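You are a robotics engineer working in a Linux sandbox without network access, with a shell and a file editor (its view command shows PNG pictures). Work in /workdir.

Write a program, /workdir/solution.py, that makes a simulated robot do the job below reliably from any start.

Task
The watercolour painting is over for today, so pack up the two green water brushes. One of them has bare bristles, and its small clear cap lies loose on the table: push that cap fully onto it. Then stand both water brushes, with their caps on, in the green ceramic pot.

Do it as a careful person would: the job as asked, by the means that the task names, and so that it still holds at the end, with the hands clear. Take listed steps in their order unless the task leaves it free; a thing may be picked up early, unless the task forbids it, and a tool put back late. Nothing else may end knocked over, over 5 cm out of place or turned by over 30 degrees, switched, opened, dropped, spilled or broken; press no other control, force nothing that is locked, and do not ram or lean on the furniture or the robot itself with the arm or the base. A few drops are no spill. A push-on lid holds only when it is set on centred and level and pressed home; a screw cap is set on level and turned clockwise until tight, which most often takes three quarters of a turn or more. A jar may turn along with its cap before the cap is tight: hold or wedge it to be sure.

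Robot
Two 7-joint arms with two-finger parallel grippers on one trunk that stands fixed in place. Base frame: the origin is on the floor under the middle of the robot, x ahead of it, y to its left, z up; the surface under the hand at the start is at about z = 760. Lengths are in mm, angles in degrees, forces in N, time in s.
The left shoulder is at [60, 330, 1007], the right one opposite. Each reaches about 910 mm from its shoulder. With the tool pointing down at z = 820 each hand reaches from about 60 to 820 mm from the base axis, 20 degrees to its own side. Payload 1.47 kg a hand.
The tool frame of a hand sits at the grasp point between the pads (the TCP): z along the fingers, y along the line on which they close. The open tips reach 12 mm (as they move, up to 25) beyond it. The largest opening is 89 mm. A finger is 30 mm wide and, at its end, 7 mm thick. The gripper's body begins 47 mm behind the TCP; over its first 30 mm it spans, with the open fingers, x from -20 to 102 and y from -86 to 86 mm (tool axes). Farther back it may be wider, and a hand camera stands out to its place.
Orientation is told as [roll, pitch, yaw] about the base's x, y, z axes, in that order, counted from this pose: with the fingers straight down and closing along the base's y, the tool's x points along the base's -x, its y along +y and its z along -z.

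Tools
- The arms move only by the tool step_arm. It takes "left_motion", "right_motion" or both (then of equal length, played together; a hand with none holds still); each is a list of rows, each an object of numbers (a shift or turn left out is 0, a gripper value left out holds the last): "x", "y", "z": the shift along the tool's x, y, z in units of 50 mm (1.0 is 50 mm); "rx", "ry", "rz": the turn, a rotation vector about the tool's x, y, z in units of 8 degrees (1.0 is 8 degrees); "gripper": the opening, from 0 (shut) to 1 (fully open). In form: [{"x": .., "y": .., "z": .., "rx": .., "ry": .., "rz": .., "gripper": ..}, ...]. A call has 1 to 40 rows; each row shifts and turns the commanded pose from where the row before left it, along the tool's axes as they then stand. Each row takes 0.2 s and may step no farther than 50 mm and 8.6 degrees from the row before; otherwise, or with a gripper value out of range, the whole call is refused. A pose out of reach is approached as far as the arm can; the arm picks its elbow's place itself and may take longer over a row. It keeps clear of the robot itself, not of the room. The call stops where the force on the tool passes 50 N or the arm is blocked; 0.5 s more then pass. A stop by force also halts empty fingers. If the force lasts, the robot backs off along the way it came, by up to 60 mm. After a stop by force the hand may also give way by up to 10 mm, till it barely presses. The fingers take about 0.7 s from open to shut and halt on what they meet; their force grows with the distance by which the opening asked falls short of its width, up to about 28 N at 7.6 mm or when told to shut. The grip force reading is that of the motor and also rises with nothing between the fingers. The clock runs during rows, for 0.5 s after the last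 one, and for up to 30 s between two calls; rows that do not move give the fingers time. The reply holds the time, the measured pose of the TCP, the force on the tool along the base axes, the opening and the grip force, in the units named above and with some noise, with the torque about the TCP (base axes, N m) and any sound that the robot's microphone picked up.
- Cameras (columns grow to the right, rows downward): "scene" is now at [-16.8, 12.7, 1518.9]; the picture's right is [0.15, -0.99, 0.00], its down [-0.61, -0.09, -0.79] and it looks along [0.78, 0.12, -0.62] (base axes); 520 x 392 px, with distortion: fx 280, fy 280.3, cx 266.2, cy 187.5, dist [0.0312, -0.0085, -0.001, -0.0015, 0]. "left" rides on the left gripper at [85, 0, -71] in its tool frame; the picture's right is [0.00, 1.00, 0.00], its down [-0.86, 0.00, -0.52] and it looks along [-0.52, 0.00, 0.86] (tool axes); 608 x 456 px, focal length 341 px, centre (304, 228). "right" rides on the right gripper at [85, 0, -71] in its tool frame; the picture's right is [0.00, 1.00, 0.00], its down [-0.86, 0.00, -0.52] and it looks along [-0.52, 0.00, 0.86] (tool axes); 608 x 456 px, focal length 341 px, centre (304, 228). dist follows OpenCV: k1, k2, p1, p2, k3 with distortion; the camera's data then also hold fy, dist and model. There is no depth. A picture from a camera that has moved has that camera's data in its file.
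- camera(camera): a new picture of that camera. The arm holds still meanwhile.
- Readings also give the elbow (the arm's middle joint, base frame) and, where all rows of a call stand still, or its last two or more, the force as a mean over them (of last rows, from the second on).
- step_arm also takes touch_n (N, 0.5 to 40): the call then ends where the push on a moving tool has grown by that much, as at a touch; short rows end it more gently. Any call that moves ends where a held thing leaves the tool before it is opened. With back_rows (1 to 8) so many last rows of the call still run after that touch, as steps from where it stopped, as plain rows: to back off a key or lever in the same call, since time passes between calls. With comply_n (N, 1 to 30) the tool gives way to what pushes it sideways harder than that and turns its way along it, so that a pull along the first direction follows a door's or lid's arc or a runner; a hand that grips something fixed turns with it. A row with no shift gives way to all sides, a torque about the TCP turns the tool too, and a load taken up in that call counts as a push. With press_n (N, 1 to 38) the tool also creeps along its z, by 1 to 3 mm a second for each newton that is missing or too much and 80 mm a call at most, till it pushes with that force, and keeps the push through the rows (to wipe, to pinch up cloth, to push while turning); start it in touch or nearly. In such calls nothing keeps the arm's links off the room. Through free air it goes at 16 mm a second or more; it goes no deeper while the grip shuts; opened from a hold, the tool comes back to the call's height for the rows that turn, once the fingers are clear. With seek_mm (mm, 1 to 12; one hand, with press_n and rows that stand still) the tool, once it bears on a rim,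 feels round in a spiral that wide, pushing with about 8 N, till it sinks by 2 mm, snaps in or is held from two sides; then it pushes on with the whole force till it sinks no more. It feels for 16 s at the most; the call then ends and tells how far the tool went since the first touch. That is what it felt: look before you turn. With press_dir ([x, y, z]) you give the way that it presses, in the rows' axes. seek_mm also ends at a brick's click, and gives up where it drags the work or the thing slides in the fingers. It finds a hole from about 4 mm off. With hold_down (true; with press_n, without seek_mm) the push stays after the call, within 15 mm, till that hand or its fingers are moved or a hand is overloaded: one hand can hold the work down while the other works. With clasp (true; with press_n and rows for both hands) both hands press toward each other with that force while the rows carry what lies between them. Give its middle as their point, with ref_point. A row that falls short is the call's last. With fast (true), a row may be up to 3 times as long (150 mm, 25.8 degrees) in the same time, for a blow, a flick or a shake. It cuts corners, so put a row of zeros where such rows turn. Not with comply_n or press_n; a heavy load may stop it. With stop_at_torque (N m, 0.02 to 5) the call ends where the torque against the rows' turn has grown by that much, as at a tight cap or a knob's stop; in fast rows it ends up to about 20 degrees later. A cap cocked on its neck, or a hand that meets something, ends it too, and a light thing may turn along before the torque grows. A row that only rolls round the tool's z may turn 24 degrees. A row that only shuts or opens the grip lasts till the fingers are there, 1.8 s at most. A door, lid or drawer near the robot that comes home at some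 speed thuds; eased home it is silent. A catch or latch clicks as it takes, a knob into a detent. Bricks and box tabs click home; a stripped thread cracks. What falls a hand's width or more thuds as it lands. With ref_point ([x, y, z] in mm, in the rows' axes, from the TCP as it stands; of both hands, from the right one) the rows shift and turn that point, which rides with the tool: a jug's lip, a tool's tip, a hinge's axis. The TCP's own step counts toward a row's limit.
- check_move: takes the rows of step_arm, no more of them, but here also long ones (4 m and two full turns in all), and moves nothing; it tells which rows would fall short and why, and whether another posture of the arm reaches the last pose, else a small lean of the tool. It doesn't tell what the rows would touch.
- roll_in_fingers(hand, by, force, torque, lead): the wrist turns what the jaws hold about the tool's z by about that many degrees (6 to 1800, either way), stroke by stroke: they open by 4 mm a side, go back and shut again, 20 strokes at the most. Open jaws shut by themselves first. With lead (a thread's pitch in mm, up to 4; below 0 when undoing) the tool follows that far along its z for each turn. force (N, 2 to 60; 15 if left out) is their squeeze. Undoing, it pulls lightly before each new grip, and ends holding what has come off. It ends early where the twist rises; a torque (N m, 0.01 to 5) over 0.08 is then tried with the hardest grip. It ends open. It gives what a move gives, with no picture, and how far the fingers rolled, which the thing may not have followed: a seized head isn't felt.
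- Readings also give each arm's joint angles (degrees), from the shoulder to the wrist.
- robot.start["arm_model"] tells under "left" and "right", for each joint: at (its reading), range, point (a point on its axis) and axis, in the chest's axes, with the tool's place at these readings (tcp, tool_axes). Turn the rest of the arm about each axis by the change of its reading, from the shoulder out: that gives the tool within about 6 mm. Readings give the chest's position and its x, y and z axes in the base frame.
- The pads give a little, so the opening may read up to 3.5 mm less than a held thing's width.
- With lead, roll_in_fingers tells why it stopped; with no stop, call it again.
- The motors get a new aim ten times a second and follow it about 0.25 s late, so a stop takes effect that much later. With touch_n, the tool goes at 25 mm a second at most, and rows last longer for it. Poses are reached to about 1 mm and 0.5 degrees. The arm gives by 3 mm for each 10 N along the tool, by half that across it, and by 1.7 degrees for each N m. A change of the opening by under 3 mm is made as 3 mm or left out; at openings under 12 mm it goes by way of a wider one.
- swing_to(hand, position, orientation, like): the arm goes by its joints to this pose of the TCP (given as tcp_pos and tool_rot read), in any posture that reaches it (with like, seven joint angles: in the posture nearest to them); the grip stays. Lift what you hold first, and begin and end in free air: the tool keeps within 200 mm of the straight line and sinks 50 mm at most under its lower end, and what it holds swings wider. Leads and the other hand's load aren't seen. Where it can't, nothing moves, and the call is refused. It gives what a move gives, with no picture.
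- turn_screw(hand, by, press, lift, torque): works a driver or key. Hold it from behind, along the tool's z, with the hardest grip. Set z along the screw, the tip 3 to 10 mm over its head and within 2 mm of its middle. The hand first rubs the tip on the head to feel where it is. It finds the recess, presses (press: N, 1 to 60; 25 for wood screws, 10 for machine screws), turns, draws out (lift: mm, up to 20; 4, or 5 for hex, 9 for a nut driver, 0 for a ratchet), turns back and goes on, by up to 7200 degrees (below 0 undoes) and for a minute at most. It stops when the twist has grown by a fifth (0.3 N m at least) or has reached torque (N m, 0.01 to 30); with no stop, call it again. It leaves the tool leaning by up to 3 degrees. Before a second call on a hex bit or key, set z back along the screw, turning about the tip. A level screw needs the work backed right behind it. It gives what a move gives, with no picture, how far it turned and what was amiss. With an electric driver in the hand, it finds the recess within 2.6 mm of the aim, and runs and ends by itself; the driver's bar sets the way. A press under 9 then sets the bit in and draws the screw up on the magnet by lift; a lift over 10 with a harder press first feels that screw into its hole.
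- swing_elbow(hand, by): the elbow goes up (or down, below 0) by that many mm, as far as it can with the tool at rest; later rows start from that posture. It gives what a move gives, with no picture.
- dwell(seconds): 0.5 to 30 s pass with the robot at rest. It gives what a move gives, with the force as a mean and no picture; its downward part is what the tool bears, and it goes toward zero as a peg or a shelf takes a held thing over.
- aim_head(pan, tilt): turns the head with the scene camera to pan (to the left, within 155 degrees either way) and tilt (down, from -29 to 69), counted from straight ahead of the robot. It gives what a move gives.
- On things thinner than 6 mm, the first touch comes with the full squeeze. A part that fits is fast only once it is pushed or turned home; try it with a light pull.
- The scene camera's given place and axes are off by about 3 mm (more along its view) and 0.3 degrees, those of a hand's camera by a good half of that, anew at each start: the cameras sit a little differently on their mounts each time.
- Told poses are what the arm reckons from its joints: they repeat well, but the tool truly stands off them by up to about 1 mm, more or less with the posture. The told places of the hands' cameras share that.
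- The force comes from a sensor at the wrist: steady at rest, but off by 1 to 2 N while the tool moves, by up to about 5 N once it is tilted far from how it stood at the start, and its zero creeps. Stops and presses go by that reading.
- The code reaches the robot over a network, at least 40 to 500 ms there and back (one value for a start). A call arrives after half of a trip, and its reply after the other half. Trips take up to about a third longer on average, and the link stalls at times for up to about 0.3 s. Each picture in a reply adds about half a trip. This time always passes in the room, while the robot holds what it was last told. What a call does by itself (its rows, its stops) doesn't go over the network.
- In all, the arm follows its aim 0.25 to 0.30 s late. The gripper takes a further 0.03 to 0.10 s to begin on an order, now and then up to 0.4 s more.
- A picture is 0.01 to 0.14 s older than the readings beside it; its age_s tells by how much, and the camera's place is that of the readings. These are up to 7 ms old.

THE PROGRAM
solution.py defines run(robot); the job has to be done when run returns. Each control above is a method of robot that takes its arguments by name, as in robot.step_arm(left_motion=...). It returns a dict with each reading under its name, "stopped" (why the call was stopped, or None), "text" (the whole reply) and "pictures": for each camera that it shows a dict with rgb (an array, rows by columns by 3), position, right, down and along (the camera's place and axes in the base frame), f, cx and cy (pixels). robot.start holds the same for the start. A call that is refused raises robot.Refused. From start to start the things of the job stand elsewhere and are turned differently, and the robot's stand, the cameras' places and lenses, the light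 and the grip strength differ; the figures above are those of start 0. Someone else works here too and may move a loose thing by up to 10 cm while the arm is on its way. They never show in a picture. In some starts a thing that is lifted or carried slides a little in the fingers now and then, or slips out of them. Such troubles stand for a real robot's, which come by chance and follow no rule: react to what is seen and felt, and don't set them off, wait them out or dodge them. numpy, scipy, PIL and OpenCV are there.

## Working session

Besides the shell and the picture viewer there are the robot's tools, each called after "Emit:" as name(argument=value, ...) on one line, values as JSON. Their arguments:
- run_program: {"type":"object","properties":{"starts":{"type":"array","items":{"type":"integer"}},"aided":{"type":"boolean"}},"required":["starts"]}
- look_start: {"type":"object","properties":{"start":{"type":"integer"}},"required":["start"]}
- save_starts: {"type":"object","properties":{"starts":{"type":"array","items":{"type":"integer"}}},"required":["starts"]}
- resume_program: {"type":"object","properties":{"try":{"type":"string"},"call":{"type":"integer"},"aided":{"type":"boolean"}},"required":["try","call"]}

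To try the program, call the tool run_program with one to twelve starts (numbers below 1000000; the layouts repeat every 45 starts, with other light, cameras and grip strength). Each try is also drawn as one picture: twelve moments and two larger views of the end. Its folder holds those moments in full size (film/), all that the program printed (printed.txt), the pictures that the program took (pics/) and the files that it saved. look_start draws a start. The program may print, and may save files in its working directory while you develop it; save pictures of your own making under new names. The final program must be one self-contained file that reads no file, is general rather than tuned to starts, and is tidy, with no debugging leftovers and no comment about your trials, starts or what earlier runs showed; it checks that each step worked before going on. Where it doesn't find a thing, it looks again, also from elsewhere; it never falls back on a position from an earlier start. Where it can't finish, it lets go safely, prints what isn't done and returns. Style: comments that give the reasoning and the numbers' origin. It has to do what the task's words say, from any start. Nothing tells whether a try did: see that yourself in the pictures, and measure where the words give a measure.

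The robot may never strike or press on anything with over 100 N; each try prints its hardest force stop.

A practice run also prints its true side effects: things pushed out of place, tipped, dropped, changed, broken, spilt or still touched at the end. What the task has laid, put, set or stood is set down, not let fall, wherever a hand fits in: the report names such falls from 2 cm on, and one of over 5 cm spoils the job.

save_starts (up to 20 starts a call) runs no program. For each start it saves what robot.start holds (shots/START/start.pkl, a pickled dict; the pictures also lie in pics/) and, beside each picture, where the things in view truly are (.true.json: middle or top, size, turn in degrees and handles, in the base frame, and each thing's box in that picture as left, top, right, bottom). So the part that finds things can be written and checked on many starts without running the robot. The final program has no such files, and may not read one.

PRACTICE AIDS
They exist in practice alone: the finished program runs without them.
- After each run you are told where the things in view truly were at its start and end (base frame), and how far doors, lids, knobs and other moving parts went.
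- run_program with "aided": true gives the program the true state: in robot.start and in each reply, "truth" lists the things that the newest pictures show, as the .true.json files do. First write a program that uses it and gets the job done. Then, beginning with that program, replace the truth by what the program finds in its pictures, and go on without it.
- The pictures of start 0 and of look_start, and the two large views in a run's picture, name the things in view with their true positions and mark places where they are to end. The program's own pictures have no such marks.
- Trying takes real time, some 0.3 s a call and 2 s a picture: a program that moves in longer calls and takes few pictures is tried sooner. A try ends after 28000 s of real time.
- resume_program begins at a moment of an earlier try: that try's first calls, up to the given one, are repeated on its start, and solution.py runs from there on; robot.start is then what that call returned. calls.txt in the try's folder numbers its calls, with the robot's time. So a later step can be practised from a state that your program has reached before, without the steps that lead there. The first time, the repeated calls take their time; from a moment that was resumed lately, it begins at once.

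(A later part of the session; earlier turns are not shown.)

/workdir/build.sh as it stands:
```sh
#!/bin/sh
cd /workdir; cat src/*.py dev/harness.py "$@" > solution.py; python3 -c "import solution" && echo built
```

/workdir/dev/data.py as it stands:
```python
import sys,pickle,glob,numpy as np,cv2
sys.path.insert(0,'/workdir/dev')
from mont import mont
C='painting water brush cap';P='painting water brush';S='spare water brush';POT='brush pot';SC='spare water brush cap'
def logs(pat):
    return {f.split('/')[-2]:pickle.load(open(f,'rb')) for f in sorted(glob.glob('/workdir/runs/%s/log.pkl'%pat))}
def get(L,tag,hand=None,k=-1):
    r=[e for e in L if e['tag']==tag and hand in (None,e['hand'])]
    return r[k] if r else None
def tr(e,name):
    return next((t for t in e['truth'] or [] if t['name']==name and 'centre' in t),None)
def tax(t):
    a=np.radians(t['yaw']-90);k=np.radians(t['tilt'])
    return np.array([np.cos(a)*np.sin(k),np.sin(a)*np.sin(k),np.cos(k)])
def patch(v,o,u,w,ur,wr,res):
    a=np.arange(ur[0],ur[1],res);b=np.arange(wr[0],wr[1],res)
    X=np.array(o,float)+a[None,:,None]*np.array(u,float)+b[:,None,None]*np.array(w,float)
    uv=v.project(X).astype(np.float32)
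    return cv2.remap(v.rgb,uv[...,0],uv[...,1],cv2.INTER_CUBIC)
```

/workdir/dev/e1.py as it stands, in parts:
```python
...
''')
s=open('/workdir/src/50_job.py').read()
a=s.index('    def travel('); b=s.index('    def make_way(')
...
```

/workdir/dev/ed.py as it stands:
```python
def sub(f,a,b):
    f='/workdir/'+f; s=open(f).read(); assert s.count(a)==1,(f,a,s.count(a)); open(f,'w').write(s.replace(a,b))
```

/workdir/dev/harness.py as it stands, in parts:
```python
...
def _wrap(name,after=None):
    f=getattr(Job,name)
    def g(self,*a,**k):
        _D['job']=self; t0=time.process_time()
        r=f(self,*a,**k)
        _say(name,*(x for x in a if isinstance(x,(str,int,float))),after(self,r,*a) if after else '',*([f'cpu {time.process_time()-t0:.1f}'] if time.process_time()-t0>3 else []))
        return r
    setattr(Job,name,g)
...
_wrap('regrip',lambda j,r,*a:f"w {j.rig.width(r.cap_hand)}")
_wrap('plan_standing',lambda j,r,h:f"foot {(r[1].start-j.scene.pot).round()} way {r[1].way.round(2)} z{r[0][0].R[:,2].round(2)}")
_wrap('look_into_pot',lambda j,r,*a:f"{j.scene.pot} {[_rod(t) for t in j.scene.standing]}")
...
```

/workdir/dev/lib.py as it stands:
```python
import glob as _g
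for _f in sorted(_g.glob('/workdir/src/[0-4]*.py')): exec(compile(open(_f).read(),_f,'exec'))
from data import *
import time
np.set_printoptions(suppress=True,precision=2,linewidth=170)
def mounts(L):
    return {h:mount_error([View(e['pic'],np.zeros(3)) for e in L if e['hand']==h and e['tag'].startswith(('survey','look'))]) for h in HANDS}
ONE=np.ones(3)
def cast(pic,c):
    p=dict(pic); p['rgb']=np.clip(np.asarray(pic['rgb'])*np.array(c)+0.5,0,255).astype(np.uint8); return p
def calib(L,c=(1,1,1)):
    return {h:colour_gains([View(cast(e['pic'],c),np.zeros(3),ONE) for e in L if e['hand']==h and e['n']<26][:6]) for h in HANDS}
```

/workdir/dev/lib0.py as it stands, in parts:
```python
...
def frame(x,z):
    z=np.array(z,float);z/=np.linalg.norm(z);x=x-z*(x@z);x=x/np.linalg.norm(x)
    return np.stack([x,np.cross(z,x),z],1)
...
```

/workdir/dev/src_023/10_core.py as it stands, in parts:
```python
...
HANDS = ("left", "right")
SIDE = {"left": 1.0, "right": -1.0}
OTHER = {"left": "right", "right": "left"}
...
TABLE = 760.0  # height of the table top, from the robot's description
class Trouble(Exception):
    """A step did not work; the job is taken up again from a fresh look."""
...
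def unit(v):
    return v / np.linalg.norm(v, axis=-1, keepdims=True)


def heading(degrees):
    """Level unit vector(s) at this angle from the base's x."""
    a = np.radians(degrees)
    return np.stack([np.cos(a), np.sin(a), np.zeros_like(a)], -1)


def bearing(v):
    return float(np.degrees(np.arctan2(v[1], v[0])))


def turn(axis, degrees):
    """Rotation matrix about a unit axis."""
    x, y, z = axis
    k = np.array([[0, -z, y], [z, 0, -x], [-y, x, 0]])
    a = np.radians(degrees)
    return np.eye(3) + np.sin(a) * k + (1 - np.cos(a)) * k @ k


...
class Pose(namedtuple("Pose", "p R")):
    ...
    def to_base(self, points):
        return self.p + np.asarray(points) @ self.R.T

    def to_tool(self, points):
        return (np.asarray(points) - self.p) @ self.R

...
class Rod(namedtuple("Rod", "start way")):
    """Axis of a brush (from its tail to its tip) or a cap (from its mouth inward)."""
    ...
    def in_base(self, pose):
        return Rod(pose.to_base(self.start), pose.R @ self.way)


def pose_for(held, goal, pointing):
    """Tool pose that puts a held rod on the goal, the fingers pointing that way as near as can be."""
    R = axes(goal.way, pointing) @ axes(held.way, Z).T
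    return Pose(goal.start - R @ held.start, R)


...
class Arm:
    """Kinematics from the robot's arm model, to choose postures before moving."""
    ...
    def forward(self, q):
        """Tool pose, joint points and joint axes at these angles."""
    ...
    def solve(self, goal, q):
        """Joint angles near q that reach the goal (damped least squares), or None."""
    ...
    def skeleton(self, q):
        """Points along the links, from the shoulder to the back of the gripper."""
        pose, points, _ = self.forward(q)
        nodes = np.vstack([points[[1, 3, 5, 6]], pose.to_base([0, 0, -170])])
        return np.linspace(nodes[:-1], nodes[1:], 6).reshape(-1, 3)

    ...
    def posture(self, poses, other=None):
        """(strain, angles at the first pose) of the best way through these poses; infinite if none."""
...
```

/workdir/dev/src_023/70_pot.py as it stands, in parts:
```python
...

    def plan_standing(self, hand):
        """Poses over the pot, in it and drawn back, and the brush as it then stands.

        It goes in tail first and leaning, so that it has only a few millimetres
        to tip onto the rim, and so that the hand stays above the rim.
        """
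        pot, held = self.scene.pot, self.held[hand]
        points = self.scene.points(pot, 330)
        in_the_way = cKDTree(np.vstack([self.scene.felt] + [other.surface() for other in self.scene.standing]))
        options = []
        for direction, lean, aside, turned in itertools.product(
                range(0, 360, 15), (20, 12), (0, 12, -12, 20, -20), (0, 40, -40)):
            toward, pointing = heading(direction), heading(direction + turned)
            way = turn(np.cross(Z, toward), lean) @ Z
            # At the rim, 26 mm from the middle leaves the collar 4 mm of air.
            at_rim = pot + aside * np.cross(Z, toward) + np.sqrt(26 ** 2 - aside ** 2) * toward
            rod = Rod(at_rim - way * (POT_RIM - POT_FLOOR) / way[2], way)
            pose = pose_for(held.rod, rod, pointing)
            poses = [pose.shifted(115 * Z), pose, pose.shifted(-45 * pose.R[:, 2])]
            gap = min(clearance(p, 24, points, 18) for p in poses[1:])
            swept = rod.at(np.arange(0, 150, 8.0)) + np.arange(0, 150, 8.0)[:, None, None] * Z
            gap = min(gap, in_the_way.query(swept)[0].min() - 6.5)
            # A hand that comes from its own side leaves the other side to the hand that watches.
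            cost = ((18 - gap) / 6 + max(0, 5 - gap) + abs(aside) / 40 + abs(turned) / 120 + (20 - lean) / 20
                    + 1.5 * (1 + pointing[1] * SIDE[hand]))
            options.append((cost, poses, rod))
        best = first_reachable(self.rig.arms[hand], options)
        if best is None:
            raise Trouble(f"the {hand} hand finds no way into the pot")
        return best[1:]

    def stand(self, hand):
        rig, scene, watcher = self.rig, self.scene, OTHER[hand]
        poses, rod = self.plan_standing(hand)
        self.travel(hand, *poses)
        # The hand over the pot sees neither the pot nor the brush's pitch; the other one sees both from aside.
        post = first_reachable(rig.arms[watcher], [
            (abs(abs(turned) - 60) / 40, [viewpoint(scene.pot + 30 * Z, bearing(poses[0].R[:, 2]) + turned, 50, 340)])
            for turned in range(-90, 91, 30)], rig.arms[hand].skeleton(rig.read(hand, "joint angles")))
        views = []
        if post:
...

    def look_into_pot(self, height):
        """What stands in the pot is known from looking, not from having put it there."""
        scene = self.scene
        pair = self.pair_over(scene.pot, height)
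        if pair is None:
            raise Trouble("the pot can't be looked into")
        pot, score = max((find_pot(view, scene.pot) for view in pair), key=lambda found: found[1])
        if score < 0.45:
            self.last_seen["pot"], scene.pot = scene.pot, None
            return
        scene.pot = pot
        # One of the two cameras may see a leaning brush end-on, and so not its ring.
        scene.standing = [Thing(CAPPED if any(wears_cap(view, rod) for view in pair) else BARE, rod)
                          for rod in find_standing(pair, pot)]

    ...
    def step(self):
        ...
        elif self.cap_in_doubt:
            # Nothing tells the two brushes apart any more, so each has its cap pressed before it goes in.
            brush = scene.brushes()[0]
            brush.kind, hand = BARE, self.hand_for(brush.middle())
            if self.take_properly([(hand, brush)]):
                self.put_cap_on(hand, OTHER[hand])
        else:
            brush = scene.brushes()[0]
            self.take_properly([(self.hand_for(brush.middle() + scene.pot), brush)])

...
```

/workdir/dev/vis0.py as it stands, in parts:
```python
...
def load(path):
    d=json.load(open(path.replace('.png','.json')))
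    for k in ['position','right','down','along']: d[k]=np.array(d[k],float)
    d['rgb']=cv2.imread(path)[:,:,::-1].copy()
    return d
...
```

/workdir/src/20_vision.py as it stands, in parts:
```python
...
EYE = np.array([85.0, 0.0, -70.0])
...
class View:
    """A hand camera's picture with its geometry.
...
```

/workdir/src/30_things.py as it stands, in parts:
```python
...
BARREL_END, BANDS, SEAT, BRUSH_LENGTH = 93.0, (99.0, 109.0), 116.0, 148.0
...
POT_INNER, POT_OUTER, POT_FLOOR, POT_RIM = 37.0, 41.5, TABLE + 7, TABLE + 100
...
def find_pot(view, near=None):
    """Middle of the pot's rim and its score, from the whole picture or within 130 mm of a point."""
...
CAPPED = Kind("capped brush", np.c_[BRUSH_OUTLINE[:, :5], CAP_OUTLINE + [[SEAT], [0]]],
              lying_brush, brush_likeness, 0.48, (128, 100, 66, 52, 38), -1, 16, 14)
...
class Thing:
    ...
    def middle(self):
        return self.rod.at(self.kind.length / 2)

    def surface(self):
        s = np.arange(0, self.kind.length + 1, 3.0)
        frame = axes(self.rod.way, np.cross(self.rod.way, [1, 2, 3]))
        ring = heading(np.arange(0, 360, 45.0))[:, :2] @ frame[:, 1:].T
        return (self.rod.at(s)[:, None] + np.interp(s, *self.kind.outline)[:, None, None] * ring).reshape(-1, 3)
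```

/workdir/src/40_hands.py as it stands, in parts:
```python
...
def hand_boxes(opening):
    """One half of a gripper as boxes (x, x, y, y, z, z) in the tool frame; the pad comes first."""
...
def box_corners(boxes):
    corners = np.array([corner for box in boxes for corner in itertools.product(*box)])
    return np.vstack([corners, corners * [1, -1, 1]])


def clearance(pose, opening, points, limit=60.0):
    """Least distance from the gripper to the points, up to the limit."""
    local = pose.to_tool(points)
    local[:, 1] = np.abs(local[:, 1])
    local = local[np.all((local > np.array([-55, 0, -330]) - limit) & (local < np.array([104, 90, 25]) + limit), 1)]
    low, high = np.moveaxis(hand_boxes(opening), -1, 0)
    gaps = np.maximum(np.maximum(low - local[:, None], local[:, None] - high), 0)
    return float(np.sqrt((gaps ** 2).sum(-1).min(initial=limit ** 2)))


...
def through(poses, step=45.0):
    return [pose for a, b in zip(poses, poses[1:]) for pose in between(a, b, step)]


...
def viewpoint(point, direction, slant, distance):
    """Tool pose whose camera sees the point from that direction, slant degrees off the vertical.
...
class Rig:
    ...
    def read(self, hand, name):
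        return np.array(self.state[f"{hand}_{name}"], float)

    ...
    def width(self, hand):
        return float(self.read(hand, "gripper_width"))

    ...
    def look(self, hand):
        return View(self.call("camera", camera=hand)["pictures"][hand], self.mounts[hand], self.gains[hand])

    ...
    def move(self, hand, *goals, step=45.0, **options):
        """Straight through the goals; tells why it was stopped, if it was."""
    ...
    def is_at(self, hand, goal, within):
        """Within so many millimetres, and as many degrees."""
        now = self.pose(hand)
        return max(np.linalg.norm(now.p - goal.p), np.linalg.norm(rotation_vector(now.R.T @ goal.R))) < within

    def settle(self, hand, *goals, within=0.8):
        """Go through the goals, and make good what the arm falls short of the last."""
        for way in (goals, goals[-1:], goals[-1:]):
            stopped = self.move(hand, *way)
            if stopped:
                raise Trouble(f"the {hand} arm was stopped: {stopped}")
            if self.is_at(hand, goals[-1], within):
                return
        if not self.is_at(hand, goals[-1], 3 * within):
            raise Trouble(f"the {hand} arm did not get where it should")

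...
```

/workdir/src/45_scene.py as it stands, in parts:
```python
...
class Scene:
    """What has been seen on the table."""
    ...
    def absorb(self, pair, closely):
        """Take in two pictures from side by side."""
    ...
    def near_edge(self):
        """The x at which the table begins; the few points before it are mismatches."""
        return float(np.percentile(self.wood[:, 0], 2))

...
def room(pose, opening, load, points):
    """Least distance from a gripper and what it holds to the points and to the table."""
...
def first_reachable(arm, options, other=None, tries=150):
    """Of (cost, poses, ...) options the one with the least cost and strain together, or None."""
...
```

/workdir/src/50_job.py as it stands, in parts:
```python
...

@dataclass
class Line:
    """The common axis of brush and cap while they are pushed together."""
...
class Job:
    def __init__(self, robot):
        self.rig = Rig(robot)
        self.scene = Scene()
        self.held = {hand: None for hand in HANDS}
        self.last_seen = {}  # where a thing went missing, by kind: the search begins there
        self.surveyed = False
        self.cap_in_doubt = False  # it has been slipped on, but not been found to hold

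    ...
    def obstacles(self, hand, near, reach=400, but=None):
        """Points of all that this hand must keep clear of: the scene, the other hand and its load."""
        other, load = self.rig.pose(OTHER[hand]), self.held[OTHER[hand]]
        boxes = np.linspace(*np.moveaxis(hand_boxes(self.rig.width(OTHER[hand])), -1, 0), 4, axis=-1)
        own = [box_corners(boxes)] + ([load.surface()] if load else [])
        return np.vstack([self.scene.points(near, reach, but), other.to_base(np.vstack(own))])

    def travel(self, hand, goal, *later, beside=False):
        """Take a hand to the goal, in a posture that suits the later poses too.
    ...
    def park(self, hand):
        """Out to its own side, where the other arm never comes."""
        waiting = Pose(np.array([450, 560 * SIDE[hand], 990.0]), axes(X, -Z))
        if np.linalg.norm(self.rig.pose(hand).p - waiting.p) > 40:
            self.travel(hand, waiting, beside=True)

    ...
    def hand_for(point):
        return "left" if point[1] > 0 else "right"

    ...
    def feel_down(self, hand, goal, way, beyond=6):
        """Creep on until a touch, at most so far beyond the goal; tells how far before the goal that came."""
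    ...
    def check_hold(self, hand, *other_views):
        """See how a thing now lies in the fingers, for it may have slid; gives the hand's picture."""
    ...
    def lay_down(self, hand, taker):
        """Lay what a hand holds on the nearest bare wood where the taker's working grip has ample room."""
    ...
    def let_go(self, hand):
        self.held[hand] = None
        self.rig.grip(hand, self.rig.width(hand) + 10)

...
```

```bash
cd /workdir/dev; python3 - <<'E'
s=open('/workdir/src/70_pot.py').read()
i=s.index('    def plan_standing'); j=s.index('    def look_into_pot')
new='''    def plan_standing(self, hand):
        """The way into the pot that has the most room, as in way_into_pot."""
        scene, held, now = self.scene, self.held[hand], self.rig.pose(hand)
        points = scene.points(scene.pot, 380)
        in_the_way = cKDTree(np.vstack([scene.felt] + [other.surface() for other in scene.standing]))
        options = []
        for direction, lean, aside, turned in itertools.product(
                range(0, 360, 15), (20, 12), (0, 12, -12, 20, -20), (0, 30, -30)):
            places = way_into_pot(scene.pot, direction, lean, aside, turned)
            swept = [rod.at(np.arange(0, 155, 7.0)) for rod, _ in places[1:]]
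            gap = in_the_way.query(np.linspace(swept[:-1], swept[1:], 4))[0].min() - 7
            if gap < -4:
                continue
            poses = [pose_for(held.rod, *place) for place in places]
            poses.append(poses[-1].shifted(-45 * poses[-1].R[:, 2]))
            gap = min(gap, *(clearance(pose, 24, points, 18) for pose in poses[1:]))
            low = room(poses[0], 24, held, points) > 14
            over_edge = max(0, scene.near_edge() + 60 - poses[0].p[0])
            # A hand that comes from its own side leaves the other side to the hand that watches.
            cost = ((18 - gap) / 6 + max(0, 5 - gap) + abs(aside) / 40 + abs(turned) / 90 + (20 - lean) / 20
                    + (1 + places[-1][1][1] * SIDE[hand]) + 1.5 * (not low) + over_edge / 40
                    + np.linalg.norm(poses[0].p - now.p) / 400)
            options.append((cost, poses[not low:], places[not low:]))
        best = first_reachable(self.rig.arms[hand], options)
        if best is None:
            raise Trouble(f"the {hand} hand finds no way into the pot")
        return best[1:]

    def watch(self, hand, poses, rod):
        """The other hand's picture of pot and brush from aside, from a post clear of these poses; or None."""
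        rig, watcher = self.rig, OTHER[hand]
        aim = (self.scene.pot + rod.at(BRUSH_LENGTH / 2)) / 2
        joints = rig.arms[hand].solve(poses[-1], rig.read(hand, "joint angles"))
        busy = [rig.arms[hand].skeleton(q) for q in (rig.read(hand, "joint angles"), joints) if q is not None]
        points = np.vstack([self.scene.points(aim, 600), *(pose.to_base(hand_points(24)) for pose in poses)])
        options = []
        for turned, slant in itertools.product((90, -90, 60, -60, 120, -120, 35, -35), (55, 40)):
            post = viewpoint(aim, bearing(rod.way) + turned, slant, 350)
            if room(post, rig.width(watcher), None, points) > 40:
                options.append((abs(abs(turned) - 90) / 40 + (55 - slant) / 20, [post]))
        best = first_reachable(rig.arms[watcher], options, np.vstack(busy))
        if best is None:
            return None
        self.travel(watcher, *best[1], beside=True)
        return rig.look(watcher)

    def stand(self, hand):
        rig, scene = self.rig, self.scene
        poses, places = self.plan_standing(hand)
        self.travel(hand, *poses)
        # The hand that carries sees neither the pot nor the brush's pitch.
        view = self.watch(hand, poses, places[0][0])
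        if view:
            pot, score = find_pot(view, scene.pot)
            if score < 0.45 or np.linalg.norm(pot - scene.pot) > 6:
                self.last_seen["pot"], scene.pot = scene.pot, None
                return  # it has been moved: the next step looks for it
            self.check_hold(hand, view)
        else:
            self.park(OTHER[hand])
            self.check_hold(hand)
        *poses, goal = (pose_for(self.held[hand].rod, *place) for place in places)
        rig.settle(hand, *poses[:-TIPS], within=1.5, step=20)
        for pose in poses[-TIPS:]:
            # Tilting shifts the force reading by up to 5 N, so only more than that is a touch.
            if rig.move(hand, pose, touch_n=7):
                break
        if rig.width(hand) < 5:
            raise Trouble("the brush has slipped out over the pot")
        early = self.feel_down(hand, goal, -Z) if rig.is_at(hand, poses[-1], 5) else np.inf
        if early > 10:
            scene.felt = np.vstack([scene.felt, self.held[hand].rod.in_base(rig.pose(hand)).start])
            rig.move(hand, rig.pose(hand).shifted(110 * Z), step=20)
            raise Trouble("the brush met something above the pot's floor")
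        self.let_go(hand)
        scene.standing.append(Thing(CAPPED, places[-1][0]))
        now = rig.pose(hand)
        rig.move(hand, now.shifted(-45 * now.R[:, 2]), now.shifted(100 * Z - 45 * now.R[:, 2]), step=15)
        self.last_seen["brush"] = scene.pot
        self.look_into_pot(380)

'''
open('/workdir/src/70_pot.py','w').write(s[:i]+new+s[j:])
from ed import sub
sub('src/40_hands.py','''def clearance(pose,''','''def hand_points(opening):
    """Points all over a gripper, in its tool frame."""
    return box_corners(np.linspace(*np.moveaxis(hand_boxes(opening), -1, 0), 4, axis=-1))


def clearance(pose,''')
sub('src/50_job.py','''        boxes = np.linspace(*np.moveaxis(hand_boxes(self.rig.width(OTHER[hand])), -1, 0), 4, axis=-1)
        own = [box_corners(boxes)] + ([load.surface()] if load else [])
''','''        own = [hand_points(self.rig.width(OTHER[hand]))] + ([load.surface()] if load else [])
''')
sub('src/40_hands.py','''    def settle(self, hand, *goals, within=0.8):''','''    def settle(self, hand, *goals, within=0.8, step=45.0):''')
sub('src/40_hands.py','''            stopped = self.move(hand, *way)
''','''            stopped = self.move(hand, *way, step=step)
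''')
sub('src/50_job.py','''@dataclass
class Line:''','''TIPS = 4  # steps in which a brush is tipped into the pot


def way_into_pot(pot, direction, lean, aside, turned):
    """A brush's places on its way into the pot, each as its rod and the way that the fingers point.

    It comes level and low, so that it can't fall far. Then it rises, its tail goes over the mouth and
    sinks, and it tips up about a point just over the rim. It ends leaning in the given direction, so
    that it has only a few millimetres left to tip onto the rim, and the hand stays above the rim.
    """
    toward, side = heading(direction), heading(direction + 90)
    # At the rim, 26 mm from the middle leaves the collar 4 mm of air; 18 mm higher up, the belly has 7.
    at_rim = pot + aside * side + np.sqrt(26 ** 2 - aside ** 2) * toward
    inward = (POT_RIM - POT_FLOOR) * np.tan(np.radians(lean))
    places = []
    for slope in np.linspace(0, 90 - lean, TIPS + 1):
        way = turn(side, -slope) @ toward
        tail = at_rim + 18 * Z - way * inward / (way @ toward)
        places.append((Rod(tail, way), turn(side, 90 - lean - slope) @ heading(direction + turned)))

    def shifted(place, by):
        return Rod(place[0].start + by, place[0].way), place[1]

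    outside = (POT_OUTER + 25 - (places[0][0].start - pot) @ toward) * toward
    return [shifted(places[0], outside - 68 * Z), shifted(places[0], outside), *places, shifted(places[-1], -18 * Z)]


@dataclass
class Line:''')
sub('dev/harness.py','''f"foot {(r[1].start-j.scene.pot).round()} way {r[1].way.round(2)} z{r[0][0].R[:,2].round(2)}")''','''f"foot {(r[1][-1][0].start-j.scene.pot).round()} way {r[1][-1][0].way.round(2)} z{r[0][-1].R[:,2].round(2)} wait {r[0][0].p.round()}")
_wrap('watch',lambda j,r,*a:r and f"{r.eye.round()}")''')
E
cat > t38.py <<'E'
import sys; sys.path.insert(0,'/workdir/dev')
import glob as _g
for _f in sorted(_g.glob('/workdir/src/[0-4]*.py')): exec(compile(open(_f).read(),_f,'exec'))
exec(''.join(open(f).read() for f in sorted(_g.glob('/workdir/src/[5-7]*.py'))))
from data import *
import json,time
np.set_printoptions(suppress=True,precision=2,linewidth=170)
class R: pass
def base_scene():
    L=list(logs('023_start210').values())[0]; s=Scene()
    for a,b in zip(L[:12:2],L[1:12:2]): s.absorb([View(e['pic'],L[13]['mounts'][e['hand']],np.ones(3)) for e in (a,b)],False)
    return s
def truth(n):
    T={}
    for f in _g.glob(f'/workdir/shots/{n}/pics/*.true.json'):
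        d=json.load(open(f)); d=d if isinstance(d,list) else d.get('things',d)
        for t in d:
            if 'centre' in t: T[t['name']]=np.array(t['centre'])
    return T
s0=base_scene(); T0=truth(210%45)
class Stop(Exception): pass
for n in range(int(sys.argv[1]),45,int(sys.argv[2])):
    r=R(); r.start=pickle.load(open(f'/workdir/shots/{n}/start.pkl','rb')); j=Job(r); T=truth(n); d=(T[P]-T0[P])*[1,1,0]
    sc=j.scene; sc.clutter=s0.clutter+d; sc.wood=s0.wood+d; sc.pot=np.r_[T[POT][:2],POT_RIM]
    o=[]
    for k,(hand,at) in enumerate((('left',np.array([520,0,900.])),(j.hand_for(T[S]+sc.pot),T[S]+60*Z))):
        j.held={h:None for h in HANDS}
        w=turn(Y,0 if k==0 else 8)@-X
        j.held[hand]=Thing(CAPPED,Rod(np.array([0,0,18.])-128*w,w)); j.rig.state[hand+'_tcp_pos']=at
        t0=time.process_time()
        try: poses,places=j.plan_standing(hand)
        except Trouble as t: o.append(str(t)); continue
        cpu=time.process_time()-t0
        st,q=j.rig.arms[hand].posture(poses); j.rig.state[hand+'_joint angles']=q
        pts=sc.points(sc.pot,380); gap=min(clearance(p,24,pts,18) for p in through(poses[1:],10))
        post=[]
        def tv(h,p,**k): post.append(p); raise Stop
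        j.travel=tv
        try: j.watch(hand,poses,places[0][0])
        except Stop: pass
        rod=places[-1][0]; rel=post and round((bearing(post[0].to_base(EYE)-sc.pot)-bearing(rod.way)+180)%360-180)
        o.append(f"{hand[0]} dir{bearing(rod.way):.0f} lean{np.degrees(np.arccos(rod.way[2])):.0f} wait{poses[0].p.round()} st{st:.1f} gap{gap:.0f} post{rel} cpu{cpu:.0f}")
        # as it ends: top on the rim
        top=rod.at(93/rod.way[2]); top=sc.pot+unit(top-sc.pot)*30; foot=rod.start+3*Z
        sc.standing.append(Thing(CAPPED,Rod(foot,unit(top-foot))))
    print(n,sc.pot[:2].round(),' | '.join(o),flush=True)
E
ls ../shots/0 ../shots/0/pics; head -c 400 ../shots/0/pics/000_scene.true.json; (python3 t38.py 0 2 > /tmp/a.txt 2>&1 &  python3 t38.py 1 2 > /tmp/b.txt 2>&1; wait); sort -n /tmp/a.txt /tmp/b.txt
```

```text
../shots/0:
pics
start.pkl

../shots/0/pics:
000_left.json
000_left.png
000_left.true.json
000_right.json
000_right.png
000_right.true.json
000_scene.json
000_scene.png
000_scene.true.json
{"time_s": 0.0, "things": [{"name": "painting water brush", "centre": [702.0, -232.0, 768.0], "size": [20.0, 16.0, 148.0], "yaw": -179.0, "tilt": 87, "foot_top_z": [756.0, 780.0], "box": [345, 233, 387, 240]}, {"name": "spare water brush", "centre": [755.0, 147.0, 768.0], "size": [20.0, 16.0, 148.0], "yaw": -79.0, "tilt": 87, "foot_top_z": [756.0, 780.0], "box": [260, 202, 265, 221]}, {"name": "br0 [544.  60.] l dir-120 lean12 wait[ 447. -108.  828.] st0.5 gap16 post49 cpu7 | l dir-60 lean20 wait[657. -96. 828.] st1.9 gap7 post-48 cpu9
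1 [452. -49.] l dir0 lean20 wait[646. -37. 828.] st1.4 gap11 post-76 cpu20 | l dir-75 lean12 wait[ 482. -240.  896.] st2.3 gap4 post-50 cpu6
2 [560.  11.] l dir-165 lean20 wait[370. -30. 825.] st2.4 gap5 post76 cpu17 | l dir-90 lean20 wait[ 580. -181.  828.] st1.0 gap3 post-48 cpu7
3 [391. 206.] l dir-120 lean12 wait[294.  38. 828.] st0.6 gap16 post76 cpu8 | l dir-45 lean12 wait[547.  91. 825.] st1.1 gap16 post-107 cpu6
4 [514. 195.] l dir-120 lean12 wait[417.  27. 828.] st0.3 gap16 post49 cpu8 | l dir-60 lean12 wait[635.  43. 825.] st0.8 gap16 post-76 cpu7
5 [ 566. -180.] the left hand finds no way into the pot | the left hand finds no way into the pot
6 [451. 119.] l dir-105 lean12 wait[401. -69. 828.] st0.6 gap16 post49 cpu7 | l dir-45 lean12 wait[607.   4. 825.] st1.3 gap13 post-48 cpu6
7 [332. 180.] l dir-75 lean12 wait[391.  -6. 826.] st0.6 gap15 post-76 cpu4 | l dir-60 lean20 wait[453.  28. 893.] st0.9 gap6 post-76 cpu4
8 [468. 126.] l dir-120 lean12 wait[371. -42. 828.] st0.4 gap16 post49 cpu7 | l dir-30 lean12 wait[649.  55. 825.] st1.9 gap16 post-76 cpu7
9 [278. 157.] l dir-90 lean12 wait[287. -38. 826.] st0.6 gap15 post-76 cpu5 | l dir-90 lean20 wait[307. -35. 825.] st0.5 gap0 post-76 cpu5
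10 [496. 199.] l dir-75 lean12 wait[555.  13. 826.] st0.5 gap15 post-28 cpu13 | l dir-120 lean20 wait[383.  43. 828.] st0.3 gap11 post48 cpu9
11 [549.  51.] l dir-135 lean12 wait[403. -78. 828.] st0.5 gap16 post72 cpu11 | l dir-75 lean20 wait[ 618. -129.  828.] st1.3 gap5 post-48 cpu13
12 [429. 124.] l dir-60 lean12 wait[545. -34. 826.] st0.9 gap15 post-76 cpu6 | l dir-105 lean12 wait[368. -58. 828.] st0.7 gap5 post49 cpu5
13 [585. -58.] l dir-165 lean20 wait[395. -99. 825.] st2.3 gap9 post76 cpu22 | l dir-120 lean20 wait[ 506. -234.  896.] st0.7 gap11 post[] cpu8
14 [345. 256.] l dir-75 lean12 wait[404.  70. 826.] st0.4 gap15 post-76 cpu10 | l dir-60 lean20 wait[466. 104. 825.] st0.6 gap6 post-76 cpu7
15 [396. 114.] l dir-105 lean12 wait[346. -74. 828.] st0.8 gap16 post49 cpu7 | l dir-90 lean20 wait[425. -78. 825.] st0.4 gap6 post-76 cpu5
16 [638. 156.] l dir-90 lean12 wait[638. -38. 828.] st0.7 gap16 post[] cpu11 | l dir-135 lean12 wait[482.  41. 893.] st1.1 gap16 post48 cpu13
17 [600.  53.] l dir-120 lean12 wait[ 503. -115.  896.] st0.5 gap16 post[] cpu22 | l dir-150 lean12 wait[419. -18. 893.] st0.9 gap14 post76 cpu14
18 [421. -63.] l dir45 lean12 wait[559.  75. 828.] st0.6 gap16 post-106 cpu7 | l dir-15 lean20 wait[ 601. -132.  828.] st1.9 gap11 post-77 cpu6
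19 [345. 250.] l dir-75 lean12 wait[404.  64. 826.] st0.4 gap15 post-76 cpu5 | l dir-45 lean20 wait[502. 135. 825.] st1.1 gap10 post-76 cpu5
20 [510. 170.] l dir-105 lean12 wait[460. -18. 828.] st0.5 gap16 post[] cpu7 | l dir-45 lean12 wait[666.  55. 825.] st1.1 gap16 post-48 cpu6
21 [ 520. -218.] l dir15 lean20 wait[ 705. -159.  825.] st1.8 gap0 post-76 cpu21 | r dir45 lean20 wait[648. -75. 825.] st0.9 gap0 post50 cpu7
22 [328. 218.] l dir-75 lean12 wait[387.  32. 826.] st0.5 gap15 post-76 cpu5 | l dir-60 lean20 wait[449.  66. 893.] st0.8 gap6 post-76 cpu5
23 [409.  98.] l dir-105 lean12 wait[359. -90. 828.] st0.8 gap16 post49 cpu7 | l dir-90 lean20 wait[438. -94. 825.] st0.5 gap6 post-76 cpu6
24 [369. 240.] l dir-105 lean12 wait[319.  52. 828.] st0.8 gap16 post49 cpu10 | l dir-60 lean12 wait[490.  88. 825.] st0.6 gap16 post-76 cpu7
25 [397. 435.] l dir-75 lean12 wait[456. 249. 826.] st0.2 gap15 post-28 cpu8 | l dir-45 lean12 wait[553. 320. 825.] st0.5 gap13 post-27 cpu6
26 [501. 140.] l dir-105 lean12 wait[451. -48. 828.] st0.6 gap16 post49 cpu7 | l dir-45 lean12 wait[657.  25. 825.] st1.2 gap16 post-48 cpu6
27 [565. 437.] l dir-90 lean12 wait[565. 242. 828.] st0.4 gap16 post[] cpu7 | l dir-135 lean12 wait[409. 322. 825.] st1.4 gap16 post48 cpu10
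28 [621.  93.] l dir-90 lean20 wait[ 621. -102.  828.] st1.0 gap10 post[] cpu17 | l dir-120 lean20 wait[508. -63. 896.] st0.5 gap9 post[] cpu8
29 [422. 258.] l dir-90 lean12 wait[422.  64. 828.] st1.0 gap16 post[] cpu9 | l dir-60 lean12 wait[543. 106. 825.] st0.5 gap13 post-76 cpu6
30 [516.  -5.] l dir15 lean12 wait[701.  57. 828.] st1.3 gap16 post-76 cpu21 | l dir0 lean20 wait[708. -25. 828.] st1.7 gap10 post-77 cpu8
31 [357. 122.] l dir-90 lean12 wait[366. -72. 826.] st0.5 gap15 post-76 cpu7 | l dir-75 lean20 wait[435. -56. 825.] st0.6 gap6 post-76 cpu5
32 [462. 210.] l dir-105 lean12 wait[412.  22. 828.] st0.5 gap16 post49 cpu11 | l dir-60 lean12 wait[583.  58. 825.] st0.6 gap16 post-76 cpu7
33 [554.  41.] l dir-90 lean12 wait[ 574. -154.  828.] st0.9 gap13 post[] cpu18 | l dir-165 lean12 wait[361.  19. 825.] st1.1 gap16 post76 cpu8
34 [495. 280.] l dir-105 lean12 wait[445.  92. 828.] st0.5 gap16 post[] cpu8 | l dir-60 lean12 wait[616. 128. 825.] st0.5 gap16 post-76 cpu6
35 [392. 326.] l dir-75 lean12 wait[451. 140. 826.] st0.3 gap15 post-49 cpu8 | l dir-45 lean12 wait[548. 211. 825.] st0.6 gap13 post-76 cpu6
36 [407. -63.] l dir-150 lean12 wait[ 233. -150.  828.] st0.4 gap9 post76 cpu10 | l dir-45 lean20 wait[ 564. -178.  893.] st2.0 gap10 post-48 cpu6
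37 [371. 472.] l dir-75 lean12 wait[430. 286. 826.] st0.2 gap15 post[] cpu6 | l dir-45 lean12 wait[527. 357. 825.] st0.4 gap13 post-27 cpu4
38 [380.   0.] l dir-60 lean12 wait[ 485. -164.  826.] st1.4 gap14 post-106 cpu8 | l dir15 lean20 wait[560.  69. 828.] st1.4 gap9 post-76 cpu7
39 [402. 158.] l dir-105 lean12 wait[352. -30. 828.] st0.7 gap16 post49 cpu8 | l dir-90 lean20 wait[431. -34. 825.] st0.4 gap6 post-48 cpu6
40 [435. 373.] l dir-105 lean12 wait[385. 185. 828.] st0.6 gap16 post[] cpu8 | l dir-60 lean12 wait[556. 221. 825.] st0.4 gap16 post-27 cpu5
41 [324. 248.] l dir-75 lean12 wait[395.  66. 826.] st0.5 gap15 post-76 cpu5 | l dir-45 lean20 wait[481. 133. 825.] st1.4 gap1 post-76 cpu4
42 [494.  72.] l dir-120 lean12 wait[397. -96. 828.] st0.5 gap16 post49 cpu8 | l dir-45 lean12 wait[650. -43. 825.] st1.5 gap16 post-48 cpu8
43 [393. 169.] l dir-105 lean12 wait[343. -19. 828.] st0.7 gap16 post49 cpu8 | l dir-90 lean20 wait[422. -23. 825.] st0.4 gap6 post-48 cpu6
44 [517. 239.] l dir-105 lean12 wait[467.  51. 828.] st0.4 gap16 post[] cpu7 | l dir-60 lean12 wait[638.  87. 825.] st0.7 gap16 post-76 cpu6
```

```bash
cd /workdir/dev; python3 - <<'E'
from lib import *
s=pickle.load(open('/workdir/shots/0/start.pkl','rb')); a=Arm(s,'left')
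rng=np.random.default_rng(0); D=[];W=[];Sh=[]
for _ in range(3000):
    q=rng.uniform(a.low,a.high); 
    if _%2: q[3]=28
    p,pts,ax=a.forward(q); D.append(np.linalg.norm(pts[5]-a.points[1])); W.append(p.to_tool(pts[5])); Sh.append(pts[1])
print(np.percentile(D,[0,50,99,100]),np.min(W,0),np.max(W,0),np.ptp(Sh,axis=0)); print(a.points,a.axes,a.low,a.high)
E
```

```text
[196.63 648.21 648.23 648.23] [ -76.16  -76.05 -246.84] [  72.68   76.11 -246.84] [0. 0. 0.]
[[  60.07  330.09 1007.1 ]
 [  60.07  330.09 1007.1 ]
 [ -17.22  391.7  1282.9 ]
 [  28.87  373.19 1300.  ]
 [ 349.45  230.83 1283.4 ]
 [ 349.45  230.83 1283.4 ]
 [ 418.24  198.52 1186.3 ]] [[ 0.    0.   -1.  ]
 [ 0.62  0.78  0.  ]
 [ 0.26 -0.21 -0.94]
 [ 0.4   0.91 -0.09]
 [-0.87  0.41  0.27]
 [ 0.42  0.91 -0.  ]
 [ 0.   -0.    1.  ]] [-163. -104. -163.   28. -163.  -83. -163.] [163. 106. 163. 169. 163. 166. 163.]
```

```bash
cd /workdir/dev; python3 - <<'E'
s=open('/workdir/src/70_pot.py').read()
i=s.index('    def plan_standing'); j=s.index('    def look_into_pot')
new='''    def plan_standing(self, hand):
        """The best of the ways into the pot, as the hand's poses and the brush's places; or None."""
        scene, held, now = self.scene, self.held[hand], self.rig.pose(hand)
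        points = scene.points(scene.pot, 380)
        tall = points[points[:, 2] > TABLE + 25]
        in_the_way = cKDTree(np.vstack([scene.felt] + [other.surface() for other in scene.standing]))
        options = []
        for direction, lean, aside, turned in itertools.product(
                range(0, 360, 15), (20, 12), (0, 12, -12, 20, -20), (0, 30, -30)):
            # A hand that comes from its own side leaves the other side to the hand that watches.
            awkward = (1 + heading(direction + turned)[1] * SIDE[hand]
                       + abs(aside) / 40 + abs(turned) / 90 + (20 - lean) / 20)
            for risk, places in ways_into_pot(scene.pot, direction, lean, aside, turned):
                swept = [rod.at(np.arange(0, 155, 7.0)) for rod, _ in places]
                gap = in_the_way.query(np.linspace(swept[:-1], swept[1:], 8), distance_upper_bound=25)[0].min() - 7
                poses = [pose_for(held.rod, *place) for place in places]
                if gap < -4 or room(poses[0], 24, held, points) < 14:
                    continue
                poses.append(poses[-1].shifted(-45 * poses[-1].R[:, 2]))
                gap = min(gap, *(clearance(pose, 24, tall, 16) for pose in through(poses[-5:])))
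                over_edge = max(0, scene.near_edge() + 60 - poses[0].p[0])
                cost = (awkward + risk + (16 - gap) / 6 + max(0, 6 - gap) + over_edge / 40
                        + np.linalg.norm(poses[0].p - now.p) / 400)
                options.append((cost, poses, places))
        return first_reachable(self.rig.arms[hand], options, tries=600)

    def watch(self, hand, rod):
        """The other hand's picture of pot and brush from aside, if it finds a post for that."""
        rig, watcher = self.rig, OTHER[hand]
        aim = (self.scene.pot + rod.at(BRUSH_LENGTH / 2)) / 2
        points, options = self.obstacles(watcher, aim, 600), []
        for turned, slant in itertools.product((90, -90, 60, -60, 120, -120, 35, -35), (55, 40)):
            post = viewpoint(aim, bearing(rod.way) + turned, slant, 350)
            if room(post, rig.width(watcher), None, points) > 40:
                options.append((abs(abs(turned) - 90) / 40 + (55 - slant) / 20, [post]))
        best = first_reachable(rig.arms[watcher], options, rig.arms[hand].skeleton(rig.read(hand, "joint angles")))
        views = []
        if best:
            self.travel(watcher, *best[1], beside=True)
            views.append(rig.look(watcher))
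        self.park(watcher)
        return views

    def stand(self, hand):
        rig, scene = self.rig, self.scene
        plan = self.plan_standing(hand)
        if plan is None:
            self.pot_hand = OTHER[hand]
            self.lay_down(hand, self.pot_hand)
            return
        _, poses, places = plan
        self.travel(hand, *poses)
        # The hand that carries sees neither the pot nor the brush's pitch.
        views = self.watch(hand, places[0][0])
        for view in views:
            pot, score = find_pot(view, scene.pot)
            if score < 0.45 or np.linalg.norm(pot - scene.pot) > 6:
                self.last_seen["pot"], scene.pot = scene.pot, None
                return  # it has been moved: the next step looks for it
        self.check_hold(hand, *views)
        self.put_in(hand, places)
        self.let_go(hand)
        scene.standing.append(Thing(CAPPED, places[-1][0]))
        now = rig.pose(hand)
        rig.move(hand, now.shifted(-45 * now.R[:, 2]), now.shifted(100 * Z - 45 * now.R[:, 2]), step=15)
        self.look_into_pot(380)

    def put_in(self, hand, places):
        """Take the brush through these places, until its tail is felt on the pot's floor."""
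        rig = self.rig
        poses = [pose_for(self.held[hand].rod, *place) for place in places]
        inside = next(k for k, (rod, _) in enumerate(places) if k and rod.start[2] < POT_RIM + 15)
        self.last_seen["brush"] = self.scene.pot
        rig.settle(hand, *poses[:inside], within=1.5, step=20)
        # Tilting shifts the force reading by up to 5 N, so only more than that is a touch.
        rig.move(hand, *poses[inside:-1], touch_n=7)
        if not (rig.is_at(hand, poses[-2], 5) and self.feel_down(hand, poses[-1], -Z) < 10 and rig.width(hand) > 5):
            if rig.width(hand) > 5:
                self.scene.felt = np.vstack([self.scene.felt, self.held[hand].rod.in_base(rig.pose(hand)).start])
            rig.move(hand, rig.pose(hand).shifted(110 * Z), step=20)
            raise Trouble("the brush did not get down to the pot's floor")

'''
open('/workdir/src/70_pot.py','w').write(s[:i]+new+s[j:])
s=open('/workdir/src/50_job.py').read()
i=s.index('TIPS = 4'); j=s.index('@dataclass\nclass Line')
new='''def ways_into_pot(pot, direction, lean, aside, turned):
    """Three ways for a brush into the pot, each with a cost for how far the brush could fall on it.

    A way is a list of places: the brush's rod, and how the fingers point. At best the brush comes level
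    and low, and rises only beside the pot. Its tail goes over the mouth and sinks, while it tips up about
    a point just over the rim. It ends leaning in the given direction, so that it has only a few
    millimetres left to tip onto the rim, and so that the hand stays above the rim.
    """
    toward, side = heading(direction), heading(direction + 90)
    # At the rim, 26 mm from the middle leaves the collar 4 mm of air; 18 mm higher up, the belly has 7.
    pivot = pot + aside * side + np.sqrt(26 ** 2 - aside ** 2) * toward + 18 * Z
    inward = (POT_RIM - POT_FLOOR) * np.tan(np.radians(lean))
    tipping = []
    for slope in (90 - lean) * np.array([0, 0.3, 0.55, 0.75, 0.9, 1]):
        way = turn(side, -slope) @ toward
        pointing = turn(side, 90 - lean - slope) @ heading(direction + turned)
        tipping.append((Rod(pivot - way * inward / (way @ toward), way), pointing))

    def shifted(place, by):
        return Rod(place[0].start + by, place[0].way), place[1]

    beside = shifted(tipping[0], (POT_OUTER + 25 - (tipping[0][0].start - pot) @ toward) * toward)
    end = shifted(tipping[-1], -18 * Z)
    return [(0, [shifted(beside, -68 * Z), beside, *tipping, end]),
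            (1.5, [beside, *tipping, end]),
            (3, [shifted(end, 115 * Z), tipping[-1], end])]


'''
open('/workdir/src/50_job.py','w').write(s[:i]+new+s[j:])
from ed import sub
sub('src/50_job.py','''        self.cap_in_doubt = False''','''        self.pot_hand = None  # set once the other one has found no way into the pot
        self.cap_in_doubt = False''')
sub('src/70_pot.py','''[(self.hand_for(brush.middle() + scene.pot), brush)]''','''[(self.pot_hand or self.hand_for(brush.middle() + scene.pot), brush)]''')
sub('dev/harness.py','''lambda j,r,h:f"foot {(r[1][-1][0].start-j.scene.pot).round()} way {r[1][-1][0].way.round(2)} z{r[0][-1].R[:,2].round(2)} wait {r[0][0].p.round()}")
_wrap('watch',lambda j,r,*a:r and f"{r.eye.round()}")''','''lambda j,r,h:r and f"cost {r[0]:.1f} n{len(r[2])} foot {(r[2][-1][0].start-j.scene.pot).round()} way {r[2][-1][0].way.round(2)} z{r[1][-1].R[:,2].round(2)} wait {r[1][0].p.round()}")
_wrap('watch',lambda j,r,*a:r and f"{r[0].eye.round()}"); _wrap('put_in')''')
sub('dev/t38.py','''        try: poses,places=j.plan_standing(hand)
        except Trouble as t: o.append(str(t)); continue
''','''        pl=j.plan_standing(hand)
        if pl is None: o.append('NONE'); continue
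        cost,poses,places=pl
''')
sub('dev/t38.py','''j.watch(hand,poses,places[0][0])''','''j.rig.pose=lambda h,P=j.rig.pose:poses[0] if h==hand else P(h); j.park=lambda h:0; j.watch(hand,places[0][0])''')
sub('dev/t38.py','''        rod=places[-1][0];''','''        del j.rig.pose
        rod=places[-1][0];''')
sub('dev/t38.py','''f"{hand[0]} dir''','''f"{hand[0]} c{cost:.1f} n{len(places)} dir''')
E
(python3 t38.py 0 2 > /tmp/a.txt 2>&1 &  python3 t38.py 1 2 > /tmp/b.txt 2>&1; wait); sort -n /tmp/a.txt /tmp/b.txt
```

```text
Still running in the background as job /tmp/bash_jobs.1000/97f586015c17 (pid 7574).
```

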